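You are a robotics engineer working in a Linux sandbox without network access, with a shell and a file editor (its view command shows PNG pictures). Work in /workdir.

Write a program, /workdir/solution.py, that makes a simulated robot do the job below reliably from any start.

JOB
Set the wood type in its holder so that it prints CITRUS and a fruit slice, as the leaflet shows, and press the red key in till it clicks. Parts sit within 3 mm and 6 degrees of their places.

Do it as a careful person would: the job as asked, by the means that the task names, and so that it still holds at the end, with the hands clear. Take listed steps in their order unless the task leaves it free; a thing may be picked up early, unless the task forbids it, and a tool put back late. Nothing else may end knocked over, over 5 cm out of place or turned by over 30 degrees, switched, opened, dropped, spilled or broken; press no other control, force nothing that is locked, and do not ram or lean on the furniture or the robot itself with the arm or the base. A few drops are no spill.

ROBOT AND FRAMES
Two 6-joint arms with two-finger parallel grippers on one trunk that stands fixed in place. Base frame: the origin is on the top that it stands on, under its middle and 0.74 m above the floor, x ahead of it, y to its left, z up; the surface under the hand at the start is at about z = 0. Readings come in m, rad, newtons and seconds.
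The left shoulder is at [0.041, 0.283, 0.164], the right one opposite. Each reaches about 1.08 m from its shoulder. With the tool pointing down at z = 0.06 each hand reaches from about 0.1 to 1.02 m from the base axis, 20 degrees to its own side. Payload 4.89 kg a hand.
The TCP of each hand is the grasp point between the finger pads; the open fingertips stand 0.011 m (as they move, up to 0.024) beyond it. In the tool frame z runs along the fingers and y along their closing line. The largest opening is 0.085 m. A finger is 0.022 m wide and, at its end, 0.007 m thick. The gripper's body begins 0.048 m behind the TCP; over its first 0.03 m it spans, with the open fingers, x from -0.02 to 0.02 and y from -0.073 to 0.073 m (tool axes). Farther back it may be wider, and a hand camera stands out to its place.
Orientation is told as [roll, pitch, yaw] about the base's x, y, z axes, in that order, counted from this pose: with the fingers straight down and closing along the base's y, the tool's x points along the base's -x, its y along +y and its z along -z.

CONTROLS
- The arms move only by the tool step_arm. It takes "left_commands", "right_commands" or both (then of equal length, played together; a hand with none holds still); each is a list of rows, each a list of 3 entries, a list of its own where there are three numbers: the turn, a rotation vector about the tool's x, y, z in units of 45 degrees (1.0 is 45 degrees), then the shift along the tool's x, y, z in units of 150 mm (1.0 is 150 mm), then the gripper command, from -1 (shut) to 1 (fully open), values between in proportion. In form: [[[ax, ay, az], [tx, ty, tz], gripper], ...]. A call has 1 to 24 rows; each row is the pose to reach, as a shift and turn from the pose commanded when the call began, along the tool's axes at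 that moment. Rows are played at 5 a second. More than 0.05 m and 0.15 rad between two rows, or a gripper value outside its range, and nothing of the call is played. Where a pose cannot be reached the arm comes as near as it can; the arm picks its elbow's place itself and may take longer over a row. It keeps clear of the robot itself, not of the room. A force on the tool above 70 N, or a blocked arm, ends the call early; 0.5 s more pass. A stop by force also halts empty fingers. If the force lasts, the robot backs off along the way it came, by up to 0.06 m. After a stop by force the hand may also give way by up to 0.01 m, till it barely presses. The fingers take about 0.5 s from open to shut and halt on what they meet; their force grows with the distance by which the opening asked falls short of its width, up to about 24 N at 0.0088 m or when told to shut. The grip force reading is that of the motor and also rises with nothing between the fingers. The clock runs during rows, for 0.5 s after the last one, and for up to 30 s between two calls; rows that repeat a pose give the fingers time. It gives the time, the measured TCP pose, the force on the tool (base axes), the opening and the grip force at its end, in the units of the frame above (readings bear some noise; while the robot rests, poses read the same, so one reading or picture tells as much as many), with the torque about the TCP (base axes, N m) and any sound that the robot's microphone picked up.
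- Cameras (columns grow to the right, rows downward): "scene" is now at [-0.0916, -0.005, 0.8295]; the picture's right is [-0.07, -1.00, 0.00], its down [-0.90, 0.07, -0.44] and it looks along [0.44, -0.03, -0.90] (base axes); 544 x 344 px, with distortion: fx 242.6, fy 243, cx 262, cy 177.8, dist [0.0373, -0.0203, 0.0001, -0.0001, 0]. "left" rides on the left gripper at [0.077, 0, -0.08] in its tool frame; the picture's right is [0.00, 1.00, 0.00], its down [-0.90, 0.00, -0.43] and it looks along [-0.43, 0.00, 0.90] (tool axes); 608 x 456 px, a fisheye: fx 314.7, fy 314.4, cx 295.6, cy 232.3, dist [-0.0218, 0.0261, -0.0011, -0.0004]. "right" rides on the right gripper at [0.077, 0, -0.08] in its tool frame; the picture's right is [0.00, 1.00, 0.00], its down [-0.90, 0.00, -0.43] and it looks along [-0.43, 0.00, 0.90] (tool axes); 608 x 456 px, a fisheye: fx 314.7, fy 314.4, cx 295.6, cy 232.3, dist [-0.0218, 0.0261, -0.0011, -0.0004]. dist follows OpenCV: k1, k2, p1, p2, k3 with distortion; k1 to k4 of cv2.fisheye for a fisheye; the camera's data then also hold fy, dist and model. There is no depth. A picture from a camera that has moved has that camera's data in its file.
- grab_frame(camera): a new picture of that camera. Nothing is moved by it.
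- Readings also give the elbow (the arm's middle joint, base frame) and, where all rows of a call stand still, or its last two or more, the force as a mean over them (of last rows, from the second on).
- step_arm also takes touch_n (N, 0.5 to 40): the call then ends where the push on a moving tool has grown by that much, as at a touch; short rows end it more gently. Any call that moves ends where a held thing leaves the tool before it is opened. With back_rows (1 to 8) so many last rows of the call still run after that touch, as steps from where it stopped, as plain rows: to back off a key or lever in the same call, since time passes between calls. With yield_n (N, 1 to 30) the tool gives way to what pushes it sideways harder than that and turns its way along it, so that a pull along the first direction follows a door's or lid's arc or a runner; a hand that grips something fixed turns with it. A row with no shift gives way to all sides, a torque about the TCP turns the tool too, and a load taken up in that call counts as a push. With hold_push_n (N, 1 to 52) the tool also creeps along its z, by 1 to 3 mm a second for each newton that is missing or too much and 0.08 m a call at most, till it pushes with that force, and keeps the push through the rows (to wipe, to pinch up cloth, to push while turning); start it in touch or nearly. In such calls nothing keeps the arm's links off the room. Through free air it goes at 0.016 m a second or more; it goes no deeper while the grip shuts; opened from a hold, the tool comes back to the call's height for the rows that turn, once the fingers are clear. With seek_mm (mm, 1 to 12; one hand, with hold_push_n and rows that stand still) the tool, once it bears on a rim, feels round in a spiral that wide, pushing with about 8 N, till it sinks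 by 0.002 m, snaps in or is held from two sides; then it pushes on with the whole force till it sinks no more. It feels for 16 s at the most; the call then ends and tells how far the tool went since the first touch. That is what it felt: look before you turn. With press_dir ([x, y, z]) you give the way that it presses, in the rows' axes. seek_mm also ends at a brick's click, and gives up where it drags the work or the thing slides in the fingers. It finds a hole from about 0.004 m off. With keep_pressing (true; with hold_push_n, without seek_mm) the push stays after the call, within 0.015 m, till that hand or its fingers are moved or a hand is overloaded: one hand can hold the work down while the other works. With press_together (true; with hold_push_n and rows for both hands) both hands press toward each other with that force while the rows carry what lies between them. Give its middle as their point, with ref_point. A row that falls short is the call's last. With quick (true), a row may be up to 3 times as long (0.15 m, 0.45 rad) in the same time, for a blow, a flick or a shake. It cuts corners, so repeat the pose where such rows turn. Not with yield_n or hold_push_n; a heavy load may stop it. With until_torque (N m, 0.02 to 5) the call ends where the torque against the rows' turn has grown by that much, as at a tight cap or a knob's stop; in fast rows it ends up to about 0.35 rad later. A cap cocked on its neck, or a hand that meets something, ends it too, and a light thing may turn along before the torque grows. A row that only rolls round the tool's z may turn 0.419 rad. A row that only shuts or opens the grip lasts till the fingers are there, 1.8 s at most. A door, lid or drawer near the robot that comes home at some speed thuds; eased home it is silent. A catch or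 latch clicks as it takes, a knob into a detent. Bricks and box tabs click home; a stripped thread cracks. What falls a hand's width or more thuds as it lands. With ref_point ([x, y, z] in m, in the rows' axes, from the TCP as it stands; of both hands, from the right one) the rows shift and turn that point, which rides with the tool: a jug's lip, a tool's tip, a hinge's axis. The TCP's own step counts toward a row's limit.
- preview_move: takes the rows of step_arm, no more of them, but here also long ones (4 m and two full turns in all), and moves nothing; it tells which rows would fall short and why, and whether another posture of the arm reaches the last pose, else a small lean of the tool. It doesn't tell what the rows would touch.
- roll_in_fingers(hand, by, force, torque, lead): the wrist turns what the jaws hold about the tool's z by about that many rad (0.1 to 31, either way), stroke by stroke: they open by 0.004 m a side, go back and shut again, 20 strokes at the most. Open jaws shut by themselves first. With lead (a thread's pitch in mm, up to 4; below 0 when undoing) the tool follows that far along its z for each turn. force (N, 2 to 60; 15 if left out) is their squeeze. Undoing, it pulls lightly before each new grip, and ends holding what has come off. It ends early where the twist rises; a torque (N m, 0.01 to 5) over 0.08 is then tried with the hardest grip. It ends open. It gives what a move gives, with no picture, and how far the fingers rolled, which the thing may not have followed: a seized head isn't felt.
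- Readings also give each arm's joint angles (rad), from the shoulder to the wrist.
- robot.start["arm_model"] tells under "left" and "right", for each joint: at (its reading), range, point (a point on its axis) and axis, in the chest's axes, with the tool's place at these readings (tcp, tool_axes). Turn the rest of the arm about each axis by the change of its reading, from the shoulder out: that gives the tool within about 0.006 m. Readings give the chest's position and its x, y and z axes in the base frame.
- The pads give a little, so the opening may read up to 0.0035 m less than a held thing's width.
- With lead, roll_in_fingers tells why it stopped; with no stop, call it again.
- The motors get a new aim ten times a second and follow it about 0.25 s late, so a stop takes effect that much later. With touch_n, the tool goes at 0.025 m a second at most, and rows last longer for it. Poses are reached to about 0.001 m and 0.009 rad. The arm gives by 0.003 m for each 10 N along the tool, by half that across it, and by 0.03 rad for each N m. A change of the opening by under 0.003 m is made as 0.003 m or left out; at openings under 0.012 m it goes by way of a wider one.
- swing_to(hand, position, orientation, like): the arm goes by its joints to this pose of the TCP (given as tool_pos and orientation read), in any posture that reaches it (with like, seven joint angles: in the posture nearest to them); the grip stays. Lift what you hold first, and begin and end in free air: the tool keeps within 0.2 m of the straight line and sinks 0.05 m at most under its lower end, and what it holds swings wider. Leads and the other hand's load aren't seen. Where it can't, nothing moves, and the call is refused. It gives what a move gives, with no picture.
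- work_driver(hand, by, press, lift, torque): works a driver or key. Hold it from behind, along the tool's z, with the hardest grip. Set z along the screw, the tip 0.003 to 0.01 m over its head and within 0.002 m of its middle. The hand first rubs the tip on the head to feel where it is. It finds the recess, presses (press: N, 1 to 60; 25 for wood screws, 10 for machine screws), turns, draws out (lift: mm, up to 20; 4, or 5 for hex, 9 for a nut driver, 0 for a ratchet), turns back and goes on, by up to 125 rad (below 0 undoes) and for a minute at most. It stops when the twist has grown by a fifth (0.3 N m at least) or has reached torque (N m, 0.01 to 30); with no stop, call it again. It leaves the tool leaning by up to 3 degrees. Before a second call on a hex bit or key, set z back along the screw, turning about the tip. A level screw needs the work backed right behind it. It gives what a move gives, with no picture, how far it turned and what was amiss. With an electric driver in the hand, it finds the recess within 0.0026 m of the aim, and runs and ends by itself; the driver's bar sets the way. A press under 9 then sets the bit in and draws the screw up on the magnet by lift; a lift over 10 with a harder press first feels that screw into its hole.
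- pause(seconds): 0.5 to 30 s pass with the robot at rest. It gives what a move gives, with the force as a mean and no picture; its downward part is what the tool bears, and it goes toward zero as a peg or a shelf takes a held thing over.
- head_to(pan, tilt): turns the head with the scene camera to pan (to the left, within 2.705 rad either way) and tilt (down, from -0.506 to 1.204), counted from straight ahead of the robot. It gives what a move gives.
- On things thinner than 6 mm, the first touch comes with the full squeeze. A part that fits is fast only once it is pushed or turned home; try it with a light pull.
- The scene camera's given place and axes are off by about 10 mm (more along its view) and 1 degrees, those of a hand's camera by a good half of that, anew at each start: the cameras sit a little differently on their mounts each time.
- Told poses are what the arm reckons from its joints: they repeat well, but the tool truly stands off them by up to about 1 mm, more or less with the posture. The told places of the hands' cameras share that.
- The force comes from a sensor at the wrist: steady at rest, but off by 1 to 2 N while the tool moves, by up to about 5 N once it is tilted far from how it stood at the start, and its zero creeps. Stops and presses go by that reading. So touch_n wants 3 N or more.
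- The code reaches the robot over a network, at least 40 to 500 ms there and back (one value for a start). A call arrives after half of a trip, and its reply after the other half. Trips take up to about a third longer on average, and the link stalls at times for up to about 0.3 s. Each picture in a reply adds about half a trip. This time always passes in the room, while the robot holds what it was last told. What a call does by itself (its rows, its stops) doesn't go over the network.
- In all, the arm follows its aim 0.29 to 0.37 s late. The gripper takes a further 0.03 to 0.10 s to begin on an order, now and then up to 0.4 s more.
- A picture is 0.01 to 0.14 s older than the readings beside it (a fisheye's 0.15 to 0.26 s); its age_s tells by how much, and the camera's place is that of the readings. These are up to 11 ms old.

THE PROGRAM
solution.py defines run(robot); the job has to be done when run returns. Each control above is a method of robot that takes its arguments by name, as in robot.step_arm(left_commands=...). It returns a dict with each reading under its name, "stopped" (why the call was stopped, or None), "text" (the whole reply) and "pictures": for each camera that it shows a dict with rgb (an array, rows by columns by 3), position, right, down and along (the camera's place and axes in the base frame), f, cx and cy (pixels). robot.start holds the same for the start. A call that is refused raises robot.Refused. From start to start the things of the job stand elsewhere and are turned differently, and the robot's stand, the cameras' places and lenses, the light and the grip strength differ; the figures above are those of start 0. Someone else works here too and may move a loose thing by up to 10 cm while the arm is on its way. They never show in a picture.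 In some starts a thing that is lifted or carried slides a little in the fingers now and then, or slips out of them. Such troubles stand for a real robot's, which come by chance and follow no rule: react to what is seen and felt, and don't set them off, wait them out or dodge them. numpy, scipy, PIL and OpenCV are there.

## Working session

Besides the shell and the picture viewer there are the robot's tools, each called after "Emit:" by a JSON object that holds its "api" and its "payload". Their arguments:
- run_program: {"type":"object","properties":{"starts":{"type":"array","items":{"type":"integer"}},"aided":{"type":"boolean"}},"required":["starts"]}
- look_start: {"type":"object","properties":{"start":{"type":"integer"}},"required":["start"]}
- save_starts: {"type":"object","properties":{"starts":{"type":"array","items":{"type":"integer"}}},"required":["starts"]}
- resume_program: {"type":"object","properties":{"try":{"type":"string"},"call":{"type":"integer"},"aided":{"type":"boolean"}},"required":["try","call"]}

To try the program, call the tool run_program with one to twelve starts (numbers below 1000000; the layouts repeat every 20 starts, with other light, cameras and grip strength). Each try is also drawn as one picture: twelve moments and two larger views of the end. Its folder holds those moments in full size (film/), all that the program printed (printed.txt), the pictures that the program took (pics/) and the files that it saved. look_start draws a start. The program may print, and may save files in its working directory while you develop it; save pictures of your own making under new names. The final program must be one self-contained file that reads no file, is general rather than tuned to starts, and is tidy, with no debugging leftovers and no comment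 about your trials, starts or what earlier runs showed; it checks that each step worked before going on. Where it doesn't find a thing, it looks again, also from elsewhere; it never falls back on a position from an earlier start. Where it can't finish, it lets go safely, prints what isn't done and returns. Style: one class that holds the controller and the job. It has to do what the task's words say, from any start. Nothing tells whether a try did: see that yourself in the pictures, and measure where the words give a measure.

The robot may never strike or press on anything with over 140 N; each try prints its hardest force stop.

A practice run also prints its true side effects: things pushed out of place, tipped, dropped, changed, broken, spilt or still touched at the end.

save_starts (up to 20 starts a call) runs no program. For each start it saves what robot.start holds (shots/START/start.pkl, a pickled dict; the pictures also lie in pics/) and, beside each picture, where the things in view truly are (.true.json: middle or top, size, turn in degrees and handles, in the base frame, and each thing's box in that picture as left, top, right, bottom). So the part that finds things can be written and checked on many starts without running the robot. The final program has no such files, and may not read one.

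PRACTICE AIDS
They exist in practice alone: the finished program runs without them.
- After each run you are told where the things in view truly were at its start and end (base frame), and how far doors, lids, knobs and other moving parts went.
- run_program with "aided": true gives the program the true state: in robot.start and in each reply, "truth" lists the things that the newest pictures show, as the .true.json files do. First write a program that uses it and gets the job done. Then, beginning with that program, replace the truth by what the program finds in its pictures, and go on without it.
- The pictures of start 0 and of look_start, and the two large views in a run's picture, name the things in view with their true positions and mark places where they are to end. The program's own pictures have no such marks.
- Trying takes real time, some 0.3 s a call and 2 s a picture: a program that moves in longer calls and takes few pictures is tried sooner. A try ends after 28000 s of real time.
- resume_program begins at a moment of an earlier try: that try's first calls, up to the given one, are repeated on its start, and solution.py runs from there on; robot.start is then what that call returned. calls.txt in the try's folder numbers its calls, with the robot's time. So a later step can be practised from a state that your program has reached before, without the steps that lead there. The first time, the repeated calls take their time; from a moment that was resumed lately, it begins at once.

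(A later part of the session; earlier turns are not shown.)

View /workdir/v/a1.png

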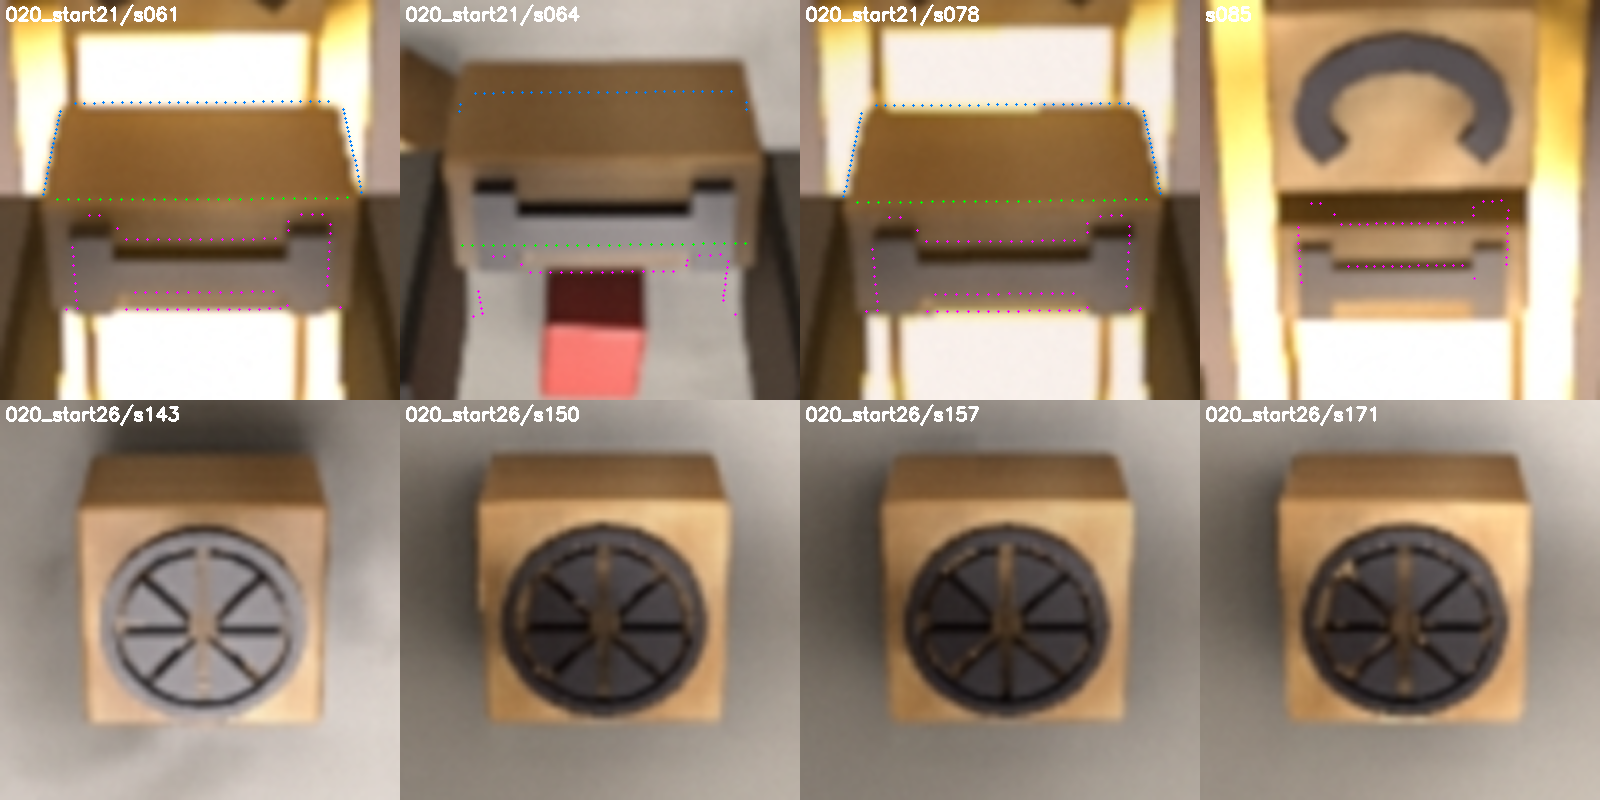

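```bash
cd /workdir && wc -l vis.py ctl.py dev.py && cat vis.py
```

```text
  522 vis.py
  598 ctl.py
   67 dev.py
 1187 total
"""Sets wood type in its holder so that it prints CITRUS and a fruit slice, and locks it with the key."""
import itertools
from types import SimpleNamespace as Record

import cv2
import numpy as np
from scipy import ndimage
from scipy.spatial.transform import Rotation

MM = 0.001
UP = np.array([0.0, 0.0, 1.0])

# A part's axes: x along the row, y toward the head of its letter, z toward its face.
WIDTH = {'C': 21, 'I': 13, 'T': 20, 'R': 22, 'U': 23, 'S': 19, 'slice': 30, 'key': 16, 'O': 24, 'E': 18}
ROW = ['C', 'I', 'T', 'R', 'U', 'S', 'slice', 'key']
FOLD = {'I': 2, 'S': 2, 'O': 2, 'key': 2, 'slice': 4}
RELIEF = 3 * MM

# The holder: half length, half width and height of each outline. Its x points to the robot's right.
PLINTH = np.array([120.5, 40.0, 17.0]) * MM
RIM = np.array([90.3, 22.1, 30.7]) * MM
MOUTH = np.array([83.6, 15.5, 30.7]) * MM
BED = 20.8 * MM


def turn(vector):
    return Rotation.from_rotvec(vector).as_matrix()


def wrap(angle):
    return (angle + np.pi) % (2 * np.pi) - np.pi


def unit(v):
    return v / (np.linalg.norm(v, axis=-1, keepdims=True) + 1e-12)


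def heading(v):
    return np.arctan2(v[1], v[0])


def blur(image, sigma):
    return cv2.GaussianBlur(image, (0, 0), sigma)


# ---------------------------------------------------------------- shapes

def arc(x, y, rx, ry, start, end):
    t = np.radians(np.linspace(start, end, 40))
    return np.c_[x + rx * np.cos(t), y + ry * np.sin(t)]


STROKES = {
    'C': [arc(0, 0, 6.6, 10, -130, 130)],
    'I': [[(0, -10), (0, 10)], [(-4.7, 10), (4.7, 10)], [(-4.7, -10), (4.7, -10)]],
    'T': [[(0, -12), (0, 10)], [(-8.2, 10), (8.2, 10)]],
    'R': [[(6.6, -12), (6.6, 12)], np.r_[[(6.6, 10)], arc(-1, 5, 5.2, 5, 90, 270), [(6.6, 0)]],
          [(-0.5, 0), (-6.8, -11)]],
    'U': [np.r_[[(-7, 12)], arc(0, -3, 7, 7, 180, 360), [(7, 12)]]],
    'S': [np.r_[arc(0, 5, 5.6, 5, 155, -90), arc(0, -5, 5.6, 5, 90, 335)[1:]]],
    'O': [arc(0, 0, 8, 10, 0, 200), arc(0, 0, 8, 10, 180, 380)],
    'E': [[(4.8, -12), (4.8, 12)], [(-6.8, 10), (6, 10)], [(-5, 0), (6, 0)], [(-6.8, -10), (6, -10)]],
}


def draw_face(name):
    """The raised, mirrored sign of a block, at ten pixels to the millimetre."""
    face = np.zeros((401, 401), np.uint8)
    if name == 'slice':
        cv2.circle(face, (200, 200), 125, 1, -1)
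    for line in STROKES.get(name, []):
        line = np.array(line, float)
        side = 2 * unit(np.gradient(line, axis=0))[:, ::-1] * [1, -1]
        cv2.fillPoly(face, [np.round(np.r_[line + side, (line - side)[::-1]] * 10 + 200).astype(np.int32)], 1)
    return face


def make_shape(name):
    """A part's box, and the outline of its sign as polygons and as points with normals."""
    half = np.array([WIDTH[name], 30, 20]) * MM / 2
    face = draw_face(name)
    loops, points, normals = [], [np.zeros((0, 2))], [np.zeros((0, 2))]
    for loop in cv2.findContours(face, cv2.RETR_LIST, cv2.CHAIN_APPROX_NONE)[0]:
        loops.append((cv2.approxPolyDP(loop, 2, True)[:, 0] - 200) * 0.1 * MM)
        loop = (loop[:, 0] - 200) * 0.1 * MM
        ahead, behind = unit(np.roll(loop, -10, 0) - loop), unit(loop - np.roll(loop, 10, 0))
        keep = ((ahead * behind).sum(1) > 0.88) & (np.arange(len(loop)) % 10 == 0)
        points.append(loop[keep])
        normals.append(unit(ahead + behind)[keep, ::-1] * [-1, 1])
    corners = np.array(list(itertools.product((-1, 1), repeat=3))) * half
    return Record(half=half, corners=corners, face=face, loops=loops,
                  points=np.concatenate(points), normals=np.concatenate(normals))


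SHAPES = {name: make_shape(name) for name in WIDTH}


def on_sign(shape, points):
    cell = np.clip(np.round(points[..., :2] / (0.1 * MM)).astype(int) + 200, 0, 400)
    return shape.face[cell[..., 1], cell[..., 0]] > 0


def body(name, R, p):
    return Record(name=name, R=np.array(R, float), p=np.array(p, float))


def nudged(thing, shift, twist=0 * UP):
    return body(thing.name, turn(twist) @ thing.R, thing.p + shift)


def twins(part):
    """The poses of a part that can't be told from the given one."""
    fold = FOLD.get(part.name, 1)
    turns = [turn(2 * np.pi * k / fold * UP) for k in range(fold)]
    if part.name == 'key':
        turns += [R @ turn([np.pi, 0, 0]) for R in turns]
    return [body(part.name, part.R @ R, part.p) for R in turns]


def box_of(part, margin=0.0):
    relief = 0 if part.name == 'key' else RELIEF / 2
    return part.R, part.p + relief * part.R[:, 2], SHAPES[part.name].half + relief * UP + margin


def holder_boxes(holder, margin=0.0):
    return [(holder.R, holder.p, size + margin) for size in (PLINTH, RIM)]


def levelled(R):
    """The nearest turn in which a box lies flat."""
    k = np.abs(R[2]).argmax()
    axis = np.cross(R[:, k] * np.sign(R[2, k]), UP)
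    return turn(unit(axis) * np.arcsin(np.linalg.norm(axis))) @ R


def rest_height(name, R):
    """The height of a part's middle over a level surface that it lies on."""
    relief = RELIEF if name != 'key' and R[2, 2] < -0.9 else 0
    return np.abs(R[2]) @ SHAPES[name].half + relief


# ---------------------------------------------------------------- pictures

def make_shot(picture, mount):
    """A hand camera's picture with its geometry, and with colours taken against the table's grey."""
    rgb = picture['rgb'].astype(np.float32)
    pixels = rgb[::4, ::4].reshape(-1, 3)
    pixels = pixels[(pixels.min(1) > 70) & (pixels.max(1) < 240)]
    tint = np.log(pixels[:, ::2] / pixels[:, 1:2])
    mode = np.zeros(2)
    for reach in (0.2, 0.1, 0.05, 0.05):
        near = np.abs(tint - mode).max(1) < reach
        mode = np.median(tint[near], axis=0) if near.any() else mode
    level = np.median(pixels[near, 1]) if near.any() else 150.0
    red, green, blue = cv2.split(rgb / (level * np.exp([mode[0], 0, mode[1]])).astype(np.float32))
    light, warm = blur((red + green) / 2, 0.6), blur(red - blue, 0.6)
    grey = ((np.abs(warm) < 0.1) & (np.abs(blur(red - green, 1)) < 0.07) & (light > 0.55)).astype(np.float32)
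    shine = light - (blur(light * grey, 12) + 0.01) / (blur(grey, 12) + 0.01)
    u, _, vt = np.linalg.svd(np.array([picture['right'], picture['down'], picture['along']], float).T)
    shot = Record(told=(u @ vt, np.array(picture['position'], float)), dist=np.array(picture['dist'], float),
                  f=np.array([picture['f'], picture['fy']]), c=np.array([picture['cx'], picture['cy']]),
                  size=np.array(rgb.shape[1::-1]), rgb=rgb, blinds=[], light=light, warm=warm, lit=light + warm,
                  red=blur(np.maximum(red - 2 * green + blue, 0), 0.6), wood=warm + np.maximum(shine, 0),
                  table=grey * (np.abs(shine) < 0.15))
    set_mount(shot, mount)
    return shot


def set_mount(shot, mount):
    """Corrects the camera's told pose by a shift and a turn in its own axes."""
    R, p = shot.told
    shot.R, shot.p = R @ turn(mount[3:]), p + R @ mount[:3]


def project(shot, points):
    q = (points - shot.p) @ shot.R
    r = np.hypot(q[..., 0], q[..., 1]) + 1e-12
    t = np.minimum(np.arctan2(r, q[..., 2]), 1.5)
    stretch = t * np.polyval(np.r_[shot.dist[::-1], 1], t * t) / r
    return q[..., :2] * stretch[..., None] * shot.f + shot.c


def in_frame(shot, pixels, margin=4):
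    inside = (pixels > margin).all(-1) & (pixels < shot.size - 1 - margin).all(-1)
    return inside & (np.linalg.norm((pixels - shot.c) / shot.f, axis=-1) < 1.0)


def sample(image, pixels, how=cv2.INTER_LINEAR):
    pixels = pixels.astype(np.float32)
    return cv2.remap(image, pixels[..., 0], pixels[..., 1], how)


def crosses_box(start, ends, R, p, half):
    """Whether the lines from start to ends pass through a box."""
    a, d = (start - p) @ R, (ends - start) @ R
    d = np.where(np.abs(d) < 1e-9, 1e-9, d)
    near, far = (-half - a) / d, (half - a) / d
    enter, leave = np.minimum(near, far).max(-1), np.maximum(near, far).min(-1)
    return (enter < leave) & (enter < 1) & (leave > 0)


def in_sight(shot, points, blinds=()):
    seen = in_frame(shot, project(shot, points))
    for box in [*shot.blinds, *blinds]:
        seen &= ~crosses_box(shot.p, points, *box)
    return seen


def level_grid(low, high, step, z):
    x, y = np.meshgrid(np.arange(low[0], high[0], step), np.arange(low[1], high[1], step), indexing='ij')
    return np.stack([x, y, np.full_like(x, z)], -1)


# ---------------------------------------------------------------- fitting edges
# An edge is (channel, points, tangents, falls), in the body's axes; the channel drops toward falls.

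def block_edges(part, shot):
    """The outline of a part's box, and the creases between its upper face and its sides."""
    shape = SHAPES[part.name]
    eye, half = (shot.p - part.p) @ part.R, shape.half
    radius = MM if part.name == 'key' else 0.5 * MM
    edges = []
    for k, si, sj in itertools.product(range(3), (-1, 1), (-1, 1)):
        a, b, tangent = si * np.eye(3)[(k + 1) % 3], sj * np.eye(3)[(k + 2) % 3], np.eye(3)[k]
        middle = (a + b) * half
        view = unit(eye - middle)
        points = middle - radius * (a + b) + np.arange(1.5 * MM - half[k], half[k] - MM, MM)[:, None] * tangent
        if (view @ a > 0) != (view @ b > 0):
            falls = unit(np.cross(view, tangent))
            falls *= np.sign(falls @ (a + b))
            face = a if view @ a > 0 else b
            channel = 'red' if part.name == 'key' else 'lit' if part.R[2] @ face > 0.9 else 'warm'
            points = points + radius * falls
        elif min(view @ a, view @ b) > 0.15 and abs(part.R[2] @ (a - b)) > 0.6:
            falls = (b - a) * np.sign(part.R[2] @ (a - b))
            channel, points = 'light', points + radius * unit(a + b)
        else:
            continue
        points = points[~behind_sign(shape, eye, points, unit(falls))]
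        edges.append((channel, points, np.tile(tangent, (len(points), 1)), np.tile(falls, (len(points), 1))))
    return edges


def sign_edges(part, shot):
    """The outline of the raised sign, where it stands out against the block's face."""
    shape = SHAPES[part.name]
    eye, half = (shot.p - part.p) @ part.R, shape.half
    if not shape.loops or unit(eye - half * UP)[2] < 0.3:
        return []
    normals = np.c_[shape.normals, np.zeros(len(shape.normals))]
    points = np.c_[shape.points, half[2] + np.where(normals @ eye > 0, 0, RELIEF)]
    beside = points + 0.8 * MM * normals
    ground = eye + (beside - eye) * ((half[2] - eye[2]) / (beside[:, 2:] - eye[2]))
    keep = (np.abs(ground[:, :2]) < half[:2]).all(1) & ~behind_sign(shape, eye, beside, 0 * UP)
    return [('lit', points[keep], np.cross(normals, UP)[keep], -normals[keep])]


def part_edges(part, shot):
    return block_edges(part, shot) + sign_edges(part, shot)


def behind_sign(shape, eye, points, across):
    """Whether the sight lines to points, or just beside them, meet the raised sign."""
    hit = np.zeros(len(points), bool)
    for z, side in itertools.product(shape.half[2] + np.array([0, 0.5, 1]) * RELIEF, (-0.7 * MM, 0.7 * MM)):
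        aim = points + side * across
        share = (z - eye[2]) / (aim[:, 2:] - eye[2] + 1e-9)
        hit |= on_sign(shape, eye + (aim - eye) * share) & (share[:, 0] > 0) & (aim[:, 2] < shape.half[2] + RELIEF + MM)
    return hit


def holder_edges(holder, shot):
    eye = (shot.p - holder.p) @ holder.R
    edges = []
    for size, k, side in itertools.product((PLINTH, RIM, MOUTH), (0, 1), (-1, 1)):
        out, tangent = side * np.eye(3)[k], np.eye(3)[1 - k]
        points = size * (out + UP) + np.arange(4 * MM - size[1 - k], size[1 - k] - 3 * MM, 3 * MM)[:, None] * tangent
        facing = unit(eye - points) @ out
        if size is MOUTH:
            channel, falls, keep = 'light', -out, facing < -0.1
        elif size is RIM:
            channel, falls, keep = 'light', out, (facing < 0) | (facing > 0.1)
        else:
            channel, falls = 'warm', out
            keep = (facing < 0) & ~crosses_box(eye, points, np.eye(3), np.zeros(3), RIM + 2 * MM)
        edges.append((channel, points[keep], np.tile(tangent, (keep.sum(), 1)), np.tile(falls, (keep.sum(), 1))))
    return edges


def match_edges(shot, thing, edges, reach, blinds):
    """Looks across each edge for the step in the picture. Gives points, pixels, normals and how many were sought."""
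    found, sought = [np.zeros((0, 7))], 0
    steps = np.arange(-reach - 0.75, reach + 0.8, 0.25)
    for channel, points, tangents, falls in edges:
        world = points @ thing.R.T + thing.p
        seen = in_sight(shot, world, blinds)
        if not seen.any():
            continue
        points, world, tangents, falls = points[seen], world[seen], tangents[seen], falls[seen]
        pixels = project(shot, world)
        along = unit(project(shot, world + 1e-4 * tangents @ thing.R.T) - pixels)
        across = along[:, ::-1] * [1, -1]
        across *= np.sign(((project(shot, world + 1e-4 * falls @ thing.R.T) - pixels) * across).sum(1))[:, None]
        lines = pixels[:, None] + steps[:, None] * across[:, None]
        profile = sum(sample(getattr(shot, channel), lines + s * along[:, None], cv2.INTER_CUBIC) for s in (-0.7, 0.7)) / 2
        drop = profile[:, :-4] - profile[:, 4:]
        before, peak, after = drop[:, :-2], drop[:, 1:-1], drop[:, 2:]
        merit = np.where((peak >= before) & (peak > after), peak, 0) * np.exp(-0.5 * (steps[3:-3] / reach) ** 2)
        rows, best = np.arange(len(points)), merit.argmax(1)
        before, peak, after = before[rows, best], peak[rows, best], after[rows, best]
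        offset = steps[3:-3][best] + 0.125 * (before - after) / np.minimum(before - 2 * peak + after, -1e-9)
        found.append(np.c_[points, pixels + offset[:, None] * across, across][merit.max(1) > 0.03])
        sought += len(points)
    found = np.concatenate(found)
    return found[:, :3], found[:, 3:5], found[:, 5:], sought


def align(shots, place, spread, edges_of, reaches, blinds=()):
    """Finds the parameters, expected near zero within spread, for which place puts a body on its edges in the shots.

    Gives the body, the parameters and the share of its edges that were found where they belong."""
    spread = np.array(spread, float)
    x = np.zeros(len(spread))
    for reach in reaches:
        thing = place(x)
        matches = [match_edges(shot, thing, edges_of(thing, shot), reach, blinds) for shot in shots]

        def misses(x):
            thing = place(x)
            return np.concatenate([((project(shot, points @ thing.R.T + thing.p) - pixels) * across).sum(1)
                                   for shot, (points, pixels, across, _) in zip(shots, matches)])

        for _ in range(4):
            miss = misses(x)
            slopes = np.array([(misses(x + 1e-3 * step) - miss) / 1e-3 for step in np.diag(spread)])
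            weighted = slopes / (1 + (miss / (0.3 + 0.15 * reach)) ** 2)
            x = x - spread * np.linalg.solve(weighted @ slopes.T + 4 * np.eye(len(x)), weighted @ miss + 4 * x / spread)
    support = (np.abs(misses(x)) < 0.8).sum() / max(20, sum(match[3] for match in matches))
    return place(x), x, support


def fit_standing(shots, thing, reaches=(3, 2, 1.5), blinds=(), spread=(3 * MM, 3 * MM, 0.1)):
    """Refines the place and heading of a thing that keeps its height."""
    edges_of = holder_edges if thing.name == 'holder' else part_edges
    thing, _, support = align(shots, lambda x: nudged(thing, [x[0], x[1], 0], x[2] * UP), spread, edges_of, reaches, blinds)
    thing.support = support
    return thing


# ---------------------------------------------------------------- the holder

def spot_holder(shot):
    """The holder, with its name plate toward the robot, if the picture shows the whole of it."""
    step, half = 3 * MM, 48
    grid = level_grid((-0.05, -0.5), (0.62, 0.5), step, 0.024)
    pixels = project(shot, grid)
    brown = np.clip(sample(shot.warm, pixels) / 0.15, 0, 1)
    brass = np.clip(sample(shot.light + shot.warm / 2, pixels) - 0.8, 0, 0.7)
    cells = level_grid((-half * step,) * 2, ((half + 0.5) * step,) * 2, step, 0)
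    best = (0, None)
    for yaw in np.radians(np.arange(-177, 0, 3)):
        local = np.abs(cells @ turn(yaw * UP))[..., :2]
        outer, inner = [(local < size[:2]).all(-1).astype(np.float32) for size in (PLINTH, RIM)]
        ring = (local < PLINTH[:2] + 0.02).all(-1) - outer

        def contrast(image, plus, minus):
            return cv2.filter2D(image, -1, plus / plus.sum() - minus / minus.sum(), borderType=cv2.BORDER_CONSTANT)

        score = contrast(brown, outer - inner, ring) + contrast(brass, inner, outer - inner)
        if score.max() > best[0]:
            best = (score.max(), body('holder', turn(yaw * UP), grid.reshape(-1, 3)[score.argmax()] * [1, 1, 0]))
    if best[0] < 0.8:
        return None
    guesses = [nudged(best[1], shift * MM * best[1].R[:, 0]) for shift in (0, -10, 10, -20, 20)]
    fits = [align([shot], lambda x: nudged(guess, x[:3], x[3] * UP), [5 * MM, 5 * MM, 8 * MM, 0.05], holder_edges,
                  (6, 4, 2, 2)) for guess in guesses]
    holder, _, support = max(fits, key=lambda fit: fit[2])
    ends = np.array(list(itertools.product((-1, 1), (-1, 1), (1,)))) * PLINTH @ holder.R.T + holder.p
    holder.support = support
    return holder if support > 0.85 and in_frame(shot, project(shot, ends)).all() else None


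def calibrate(shots, holder):
    """The camera's mounting and the holder's place, from pictures of the holder taken with different turns."""
    mount = np.zeros(6)
    for count in range(1, len(shots) + 1):
        for reaches in ((9, 6, 4), (3, 2, 1.5)):
            def place(x):
                for shot in shots:
                    set_mount(shot, mount + x[3:])
                return nudged(holder, [x[0], x[1], 0], x[2] * UP)

            holder, x, support = align(shots[:count], place, [5 * MM] * 2 + [0.03] + [5 * MM] * 3 + [0.01] * 3,
                                       holder_edges, reaches)
            mount = mount + x[3:]
    holder.support = support
    return mount, holder


# ---------------------------------------------------------------- recognising parts

def portrait(shot, centre, reach):
    """The pixels of a square patch, a millimetre to the cell, that faces the camera at centre."""
    along = unit(centre - shot.p)
    right = unit(np.cross(shot.R[:, 1], along))
    frame = np.c_[right, np.cross(along, right), along]
    steps = (np.arange(2 * reach) + 0.5 - reach) * MM
    points = centre + steps[None, :, None] * frame[:, 0] + steps[:, None, None] * frame[:, 1]
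    return frame, points, project(shot, points)


def render(part, eye, frame, centre, reach):
    """A part as portrait shows it: 1 for bare wood or the key's red, 0 for the sign and the background."""
    shape = SHAPES[part.name]
    A, b = part.R.T @ frame, (part.p - eye) @ frame
    scale = 3 * np.linalg.norm(centre - eye) / MM

    def flat(points):
        q = points @ A + b
        return np.round((q[:, :2] / q[:, 2:] * scale + 3 * reach - 0.5) * 8).astype(np.int32)

    canvas = np.zeros((6 * reach, 6 * reach), np.uint8)
    cv2.fillConvexPoly(canvas, cv2.convexHull(flat(shape.corners)), 255, shift=3)
    if shape.loops and (eye - part.p) @ part.R[:, 2] > shape.half[2]:
        for z in shape.half[2] + np.array([0, 0.5, 1]) * RELIEF:
            cv2.fillPoly(canvas, [flat(np.c_[loop, np.full(len(loop), z)]) for loop in shape.loops], 0, shift=3)
    return cv2.resize(canvas, (2 * reach, 2 * reach), interpolation=cv2.INTER_AREA).astype(np.float32) / 255


def likeness(shot, blinds, centre, poses, slack):
    """For each pose, how well it matches the picture near centre, and the shift that it needs."""
    reach = 24
    frame, points, pixels = portrait(shot, centre, reach + slack)
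    patch = np.clip(sample(shot.red if poses[0].name == 'key' else shot.wood, pixels), -0.1, 0.45)
    seen = in_sight(shot, shot.p + 1.5 * (points - shot.p), blinds).astype(np.float32)
    smear = max(0.8, np.linalg.norm(centre - shot.p) / shot.f[0] / MM)
    models = np.array([blur(render(pose, shot.p, frame, centre, reach), smear).ravel() for pose in poses])
    values, weights = [np.lib.stride_tricks.sliding_window_view(image, (2 * reach,) * 2).reshape(-1, 4 * reach ** 2)
                       for image in (patch, seen)]
    count = weights.sum(1) + 1
    values = (values - ((values * weights).sum(1) / count)[:, None]) * weights
    covered = models @ weights.T
    spread = (models ** 2 @ weights.T - covered ** 2 / count) * (values ** 2).sum(1)
    scores = models @ values.T / np.sqrt(spread + 1) * (covered > 0.65 * models.sum(1)[:, None])
    row, column = np.divmod(scores.argmax(1), 2 * slack + 1)
    return scores.max(1), np.c_[column - slack, row - slack] * MM @ frame[:, :2].T


def seeds(shot, blinds, reach):
    """Places on the table where the picture shows a patch of about a part's size, and whether that is red."""
    grid = level_grid(shot.p[:2] - reach, shot.p[:2] + reach, 2 * MM, 0.016)
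    pixels = project(shot, grid)
    mask = (sample(shot.wood, pixels) > 0.2) & in_sight(shot, grid, blinds)
    mask = cv2.morphologyEx(mask.astype(np.uint8), cv2.MORPH_CLOSE, cv2.getStructuringElement(cv2.MORPH_ELLIPSE, (7, 7)))
    mask = ndimage.binary_fill_holes(mask).astype(np.float32)
    blob = blur(mask, 5) - blur(mask, 11)
    peaks = (blob == ndimage.maximum_filter(blob, 11)) & (blob > 0.12)
    peaks &= np.linalg.norm(grid[..., :2] - shot.p[:2], axis=-1) < reach
    peaks &= ndimage.distance_transform_edt(in_sight(shot, grid)) > 11
    red, warm = blur(sample(shot.red, pixels), 2), blur(sample(shot.warm, pixels), 2)
    return list(zip(grid[peaks], (red > np.maximum(0.15, 0.4 * warm))[peaks]))


def resting_poses(name, centre, lying):
    """The ways a part can stand at centre: face up, or else on each of its other sides."""
    if name == 'key':
        tips = [(0, 0, 0), (0, 1, 0)] + ([(1, 0, 0)] if lying else [])
    else:
        tips = [(0, 0, 0)] + ([(0, 1, 0), (0, -1, 0), (1, 0, 0), (-1, 0, 0), (0, 2, 0)] if lying else [])
    for tip in tips:
        R = turn(np.array(tip) * np.pi / 2)
        fold = FOLD.get(name, 1) if name == 'key' or not any(tip) else 1
        for yaw in np.radians(np.arange(0, 360 / fold, 10)):
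            yield body(name, turn(yaw * UP) @ R, [centre[0], centre[1], rest_height(name, R)])


def recognise(shot, blinds, centre, names, fallen=()):
    """The parts among names that best explain the picture near centre, each with a score of up to 1."""
    poses = [pose for name in names for pose in resting_poses(name, centre, name in fallen)]
    scores, shifts = likeness(shot, blinds, centre, poses, 7)
    guesses, fits = [], []
    for k in np.argsort(-scores)[:30]:
        guess = poses[k]
        if len(fits) == 4 or scores[k] < max(0.6, scores.max() - 0.1):
            break
        if any(other.name == guess.name and np.trace(other.R.T @ guess.R) > 2.8 for other in guesses):
            continue
        guesses.append(guess)
        ray = guess.p + shifts[k] - shot.p
        fit = fit_standing([shot], body(guess.name, guess.R, shot.p + ray * (guess.p[2] - shot.p[2]) / ray[2]), blinds=blinds)
        fit.score = likeness(shot, blinds, fit.p, [fit], 0)[0][0]
        fits.append(fit)
    fits.sort(key=lambda fit: -fit.score - 0.2 * fit.support)
    return fits


# ---------------------------------------------------------------- the hand
# A pose is [x, y, z, roll, pitch, yaw] of the TCP.

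SIDE = {'right': -1, 'left': 1}
DOWN = np.diag([-1.0, 1.0, -1.0])
SPAN = 0.0853


def axes(pose):
    return Rotation.from_euler('xyz', pose[3:]).as_matrix() @ DOWN


def fingertip(opening):
    """How far the fingertips stand beyond the TCP."""
    return np.interp(opening / MM, [0, 30, 43, 64, 85], [24.1, 23.6, 22.2, 18.1, 11]) * MM


def hand_boxes(pose, opening, margin=0.0):
    """Boxes round the pads, their backs, the links, the knuckles, the palm, the wrist and the camera."""
    tip, gap = fingertip(opening) / MM, opening / 2 / MM
    boxes = [((0, side * (gap + out), tip - back), half) for out, back, half in
             ((3.5, 19, (11, 3.5, 19)), (10, 26, (8, 3.5, 19)), (16, 62, (19, 17, 19))) for side in (-1, 1)]
    boxes += [((0, 0, -75), (20, 72, 25)), ((-7, 0, -140), (46, 39, 55)), ((0, 0, -250), (55, 55, 55)),
              ((75, 0, -96), (26, 16, 22))]
    R = axes(pose)
    return [(R, pose[:3] + R @ middle * MM, np.array(half) * MM + margin) for middle, half in boxes]
```

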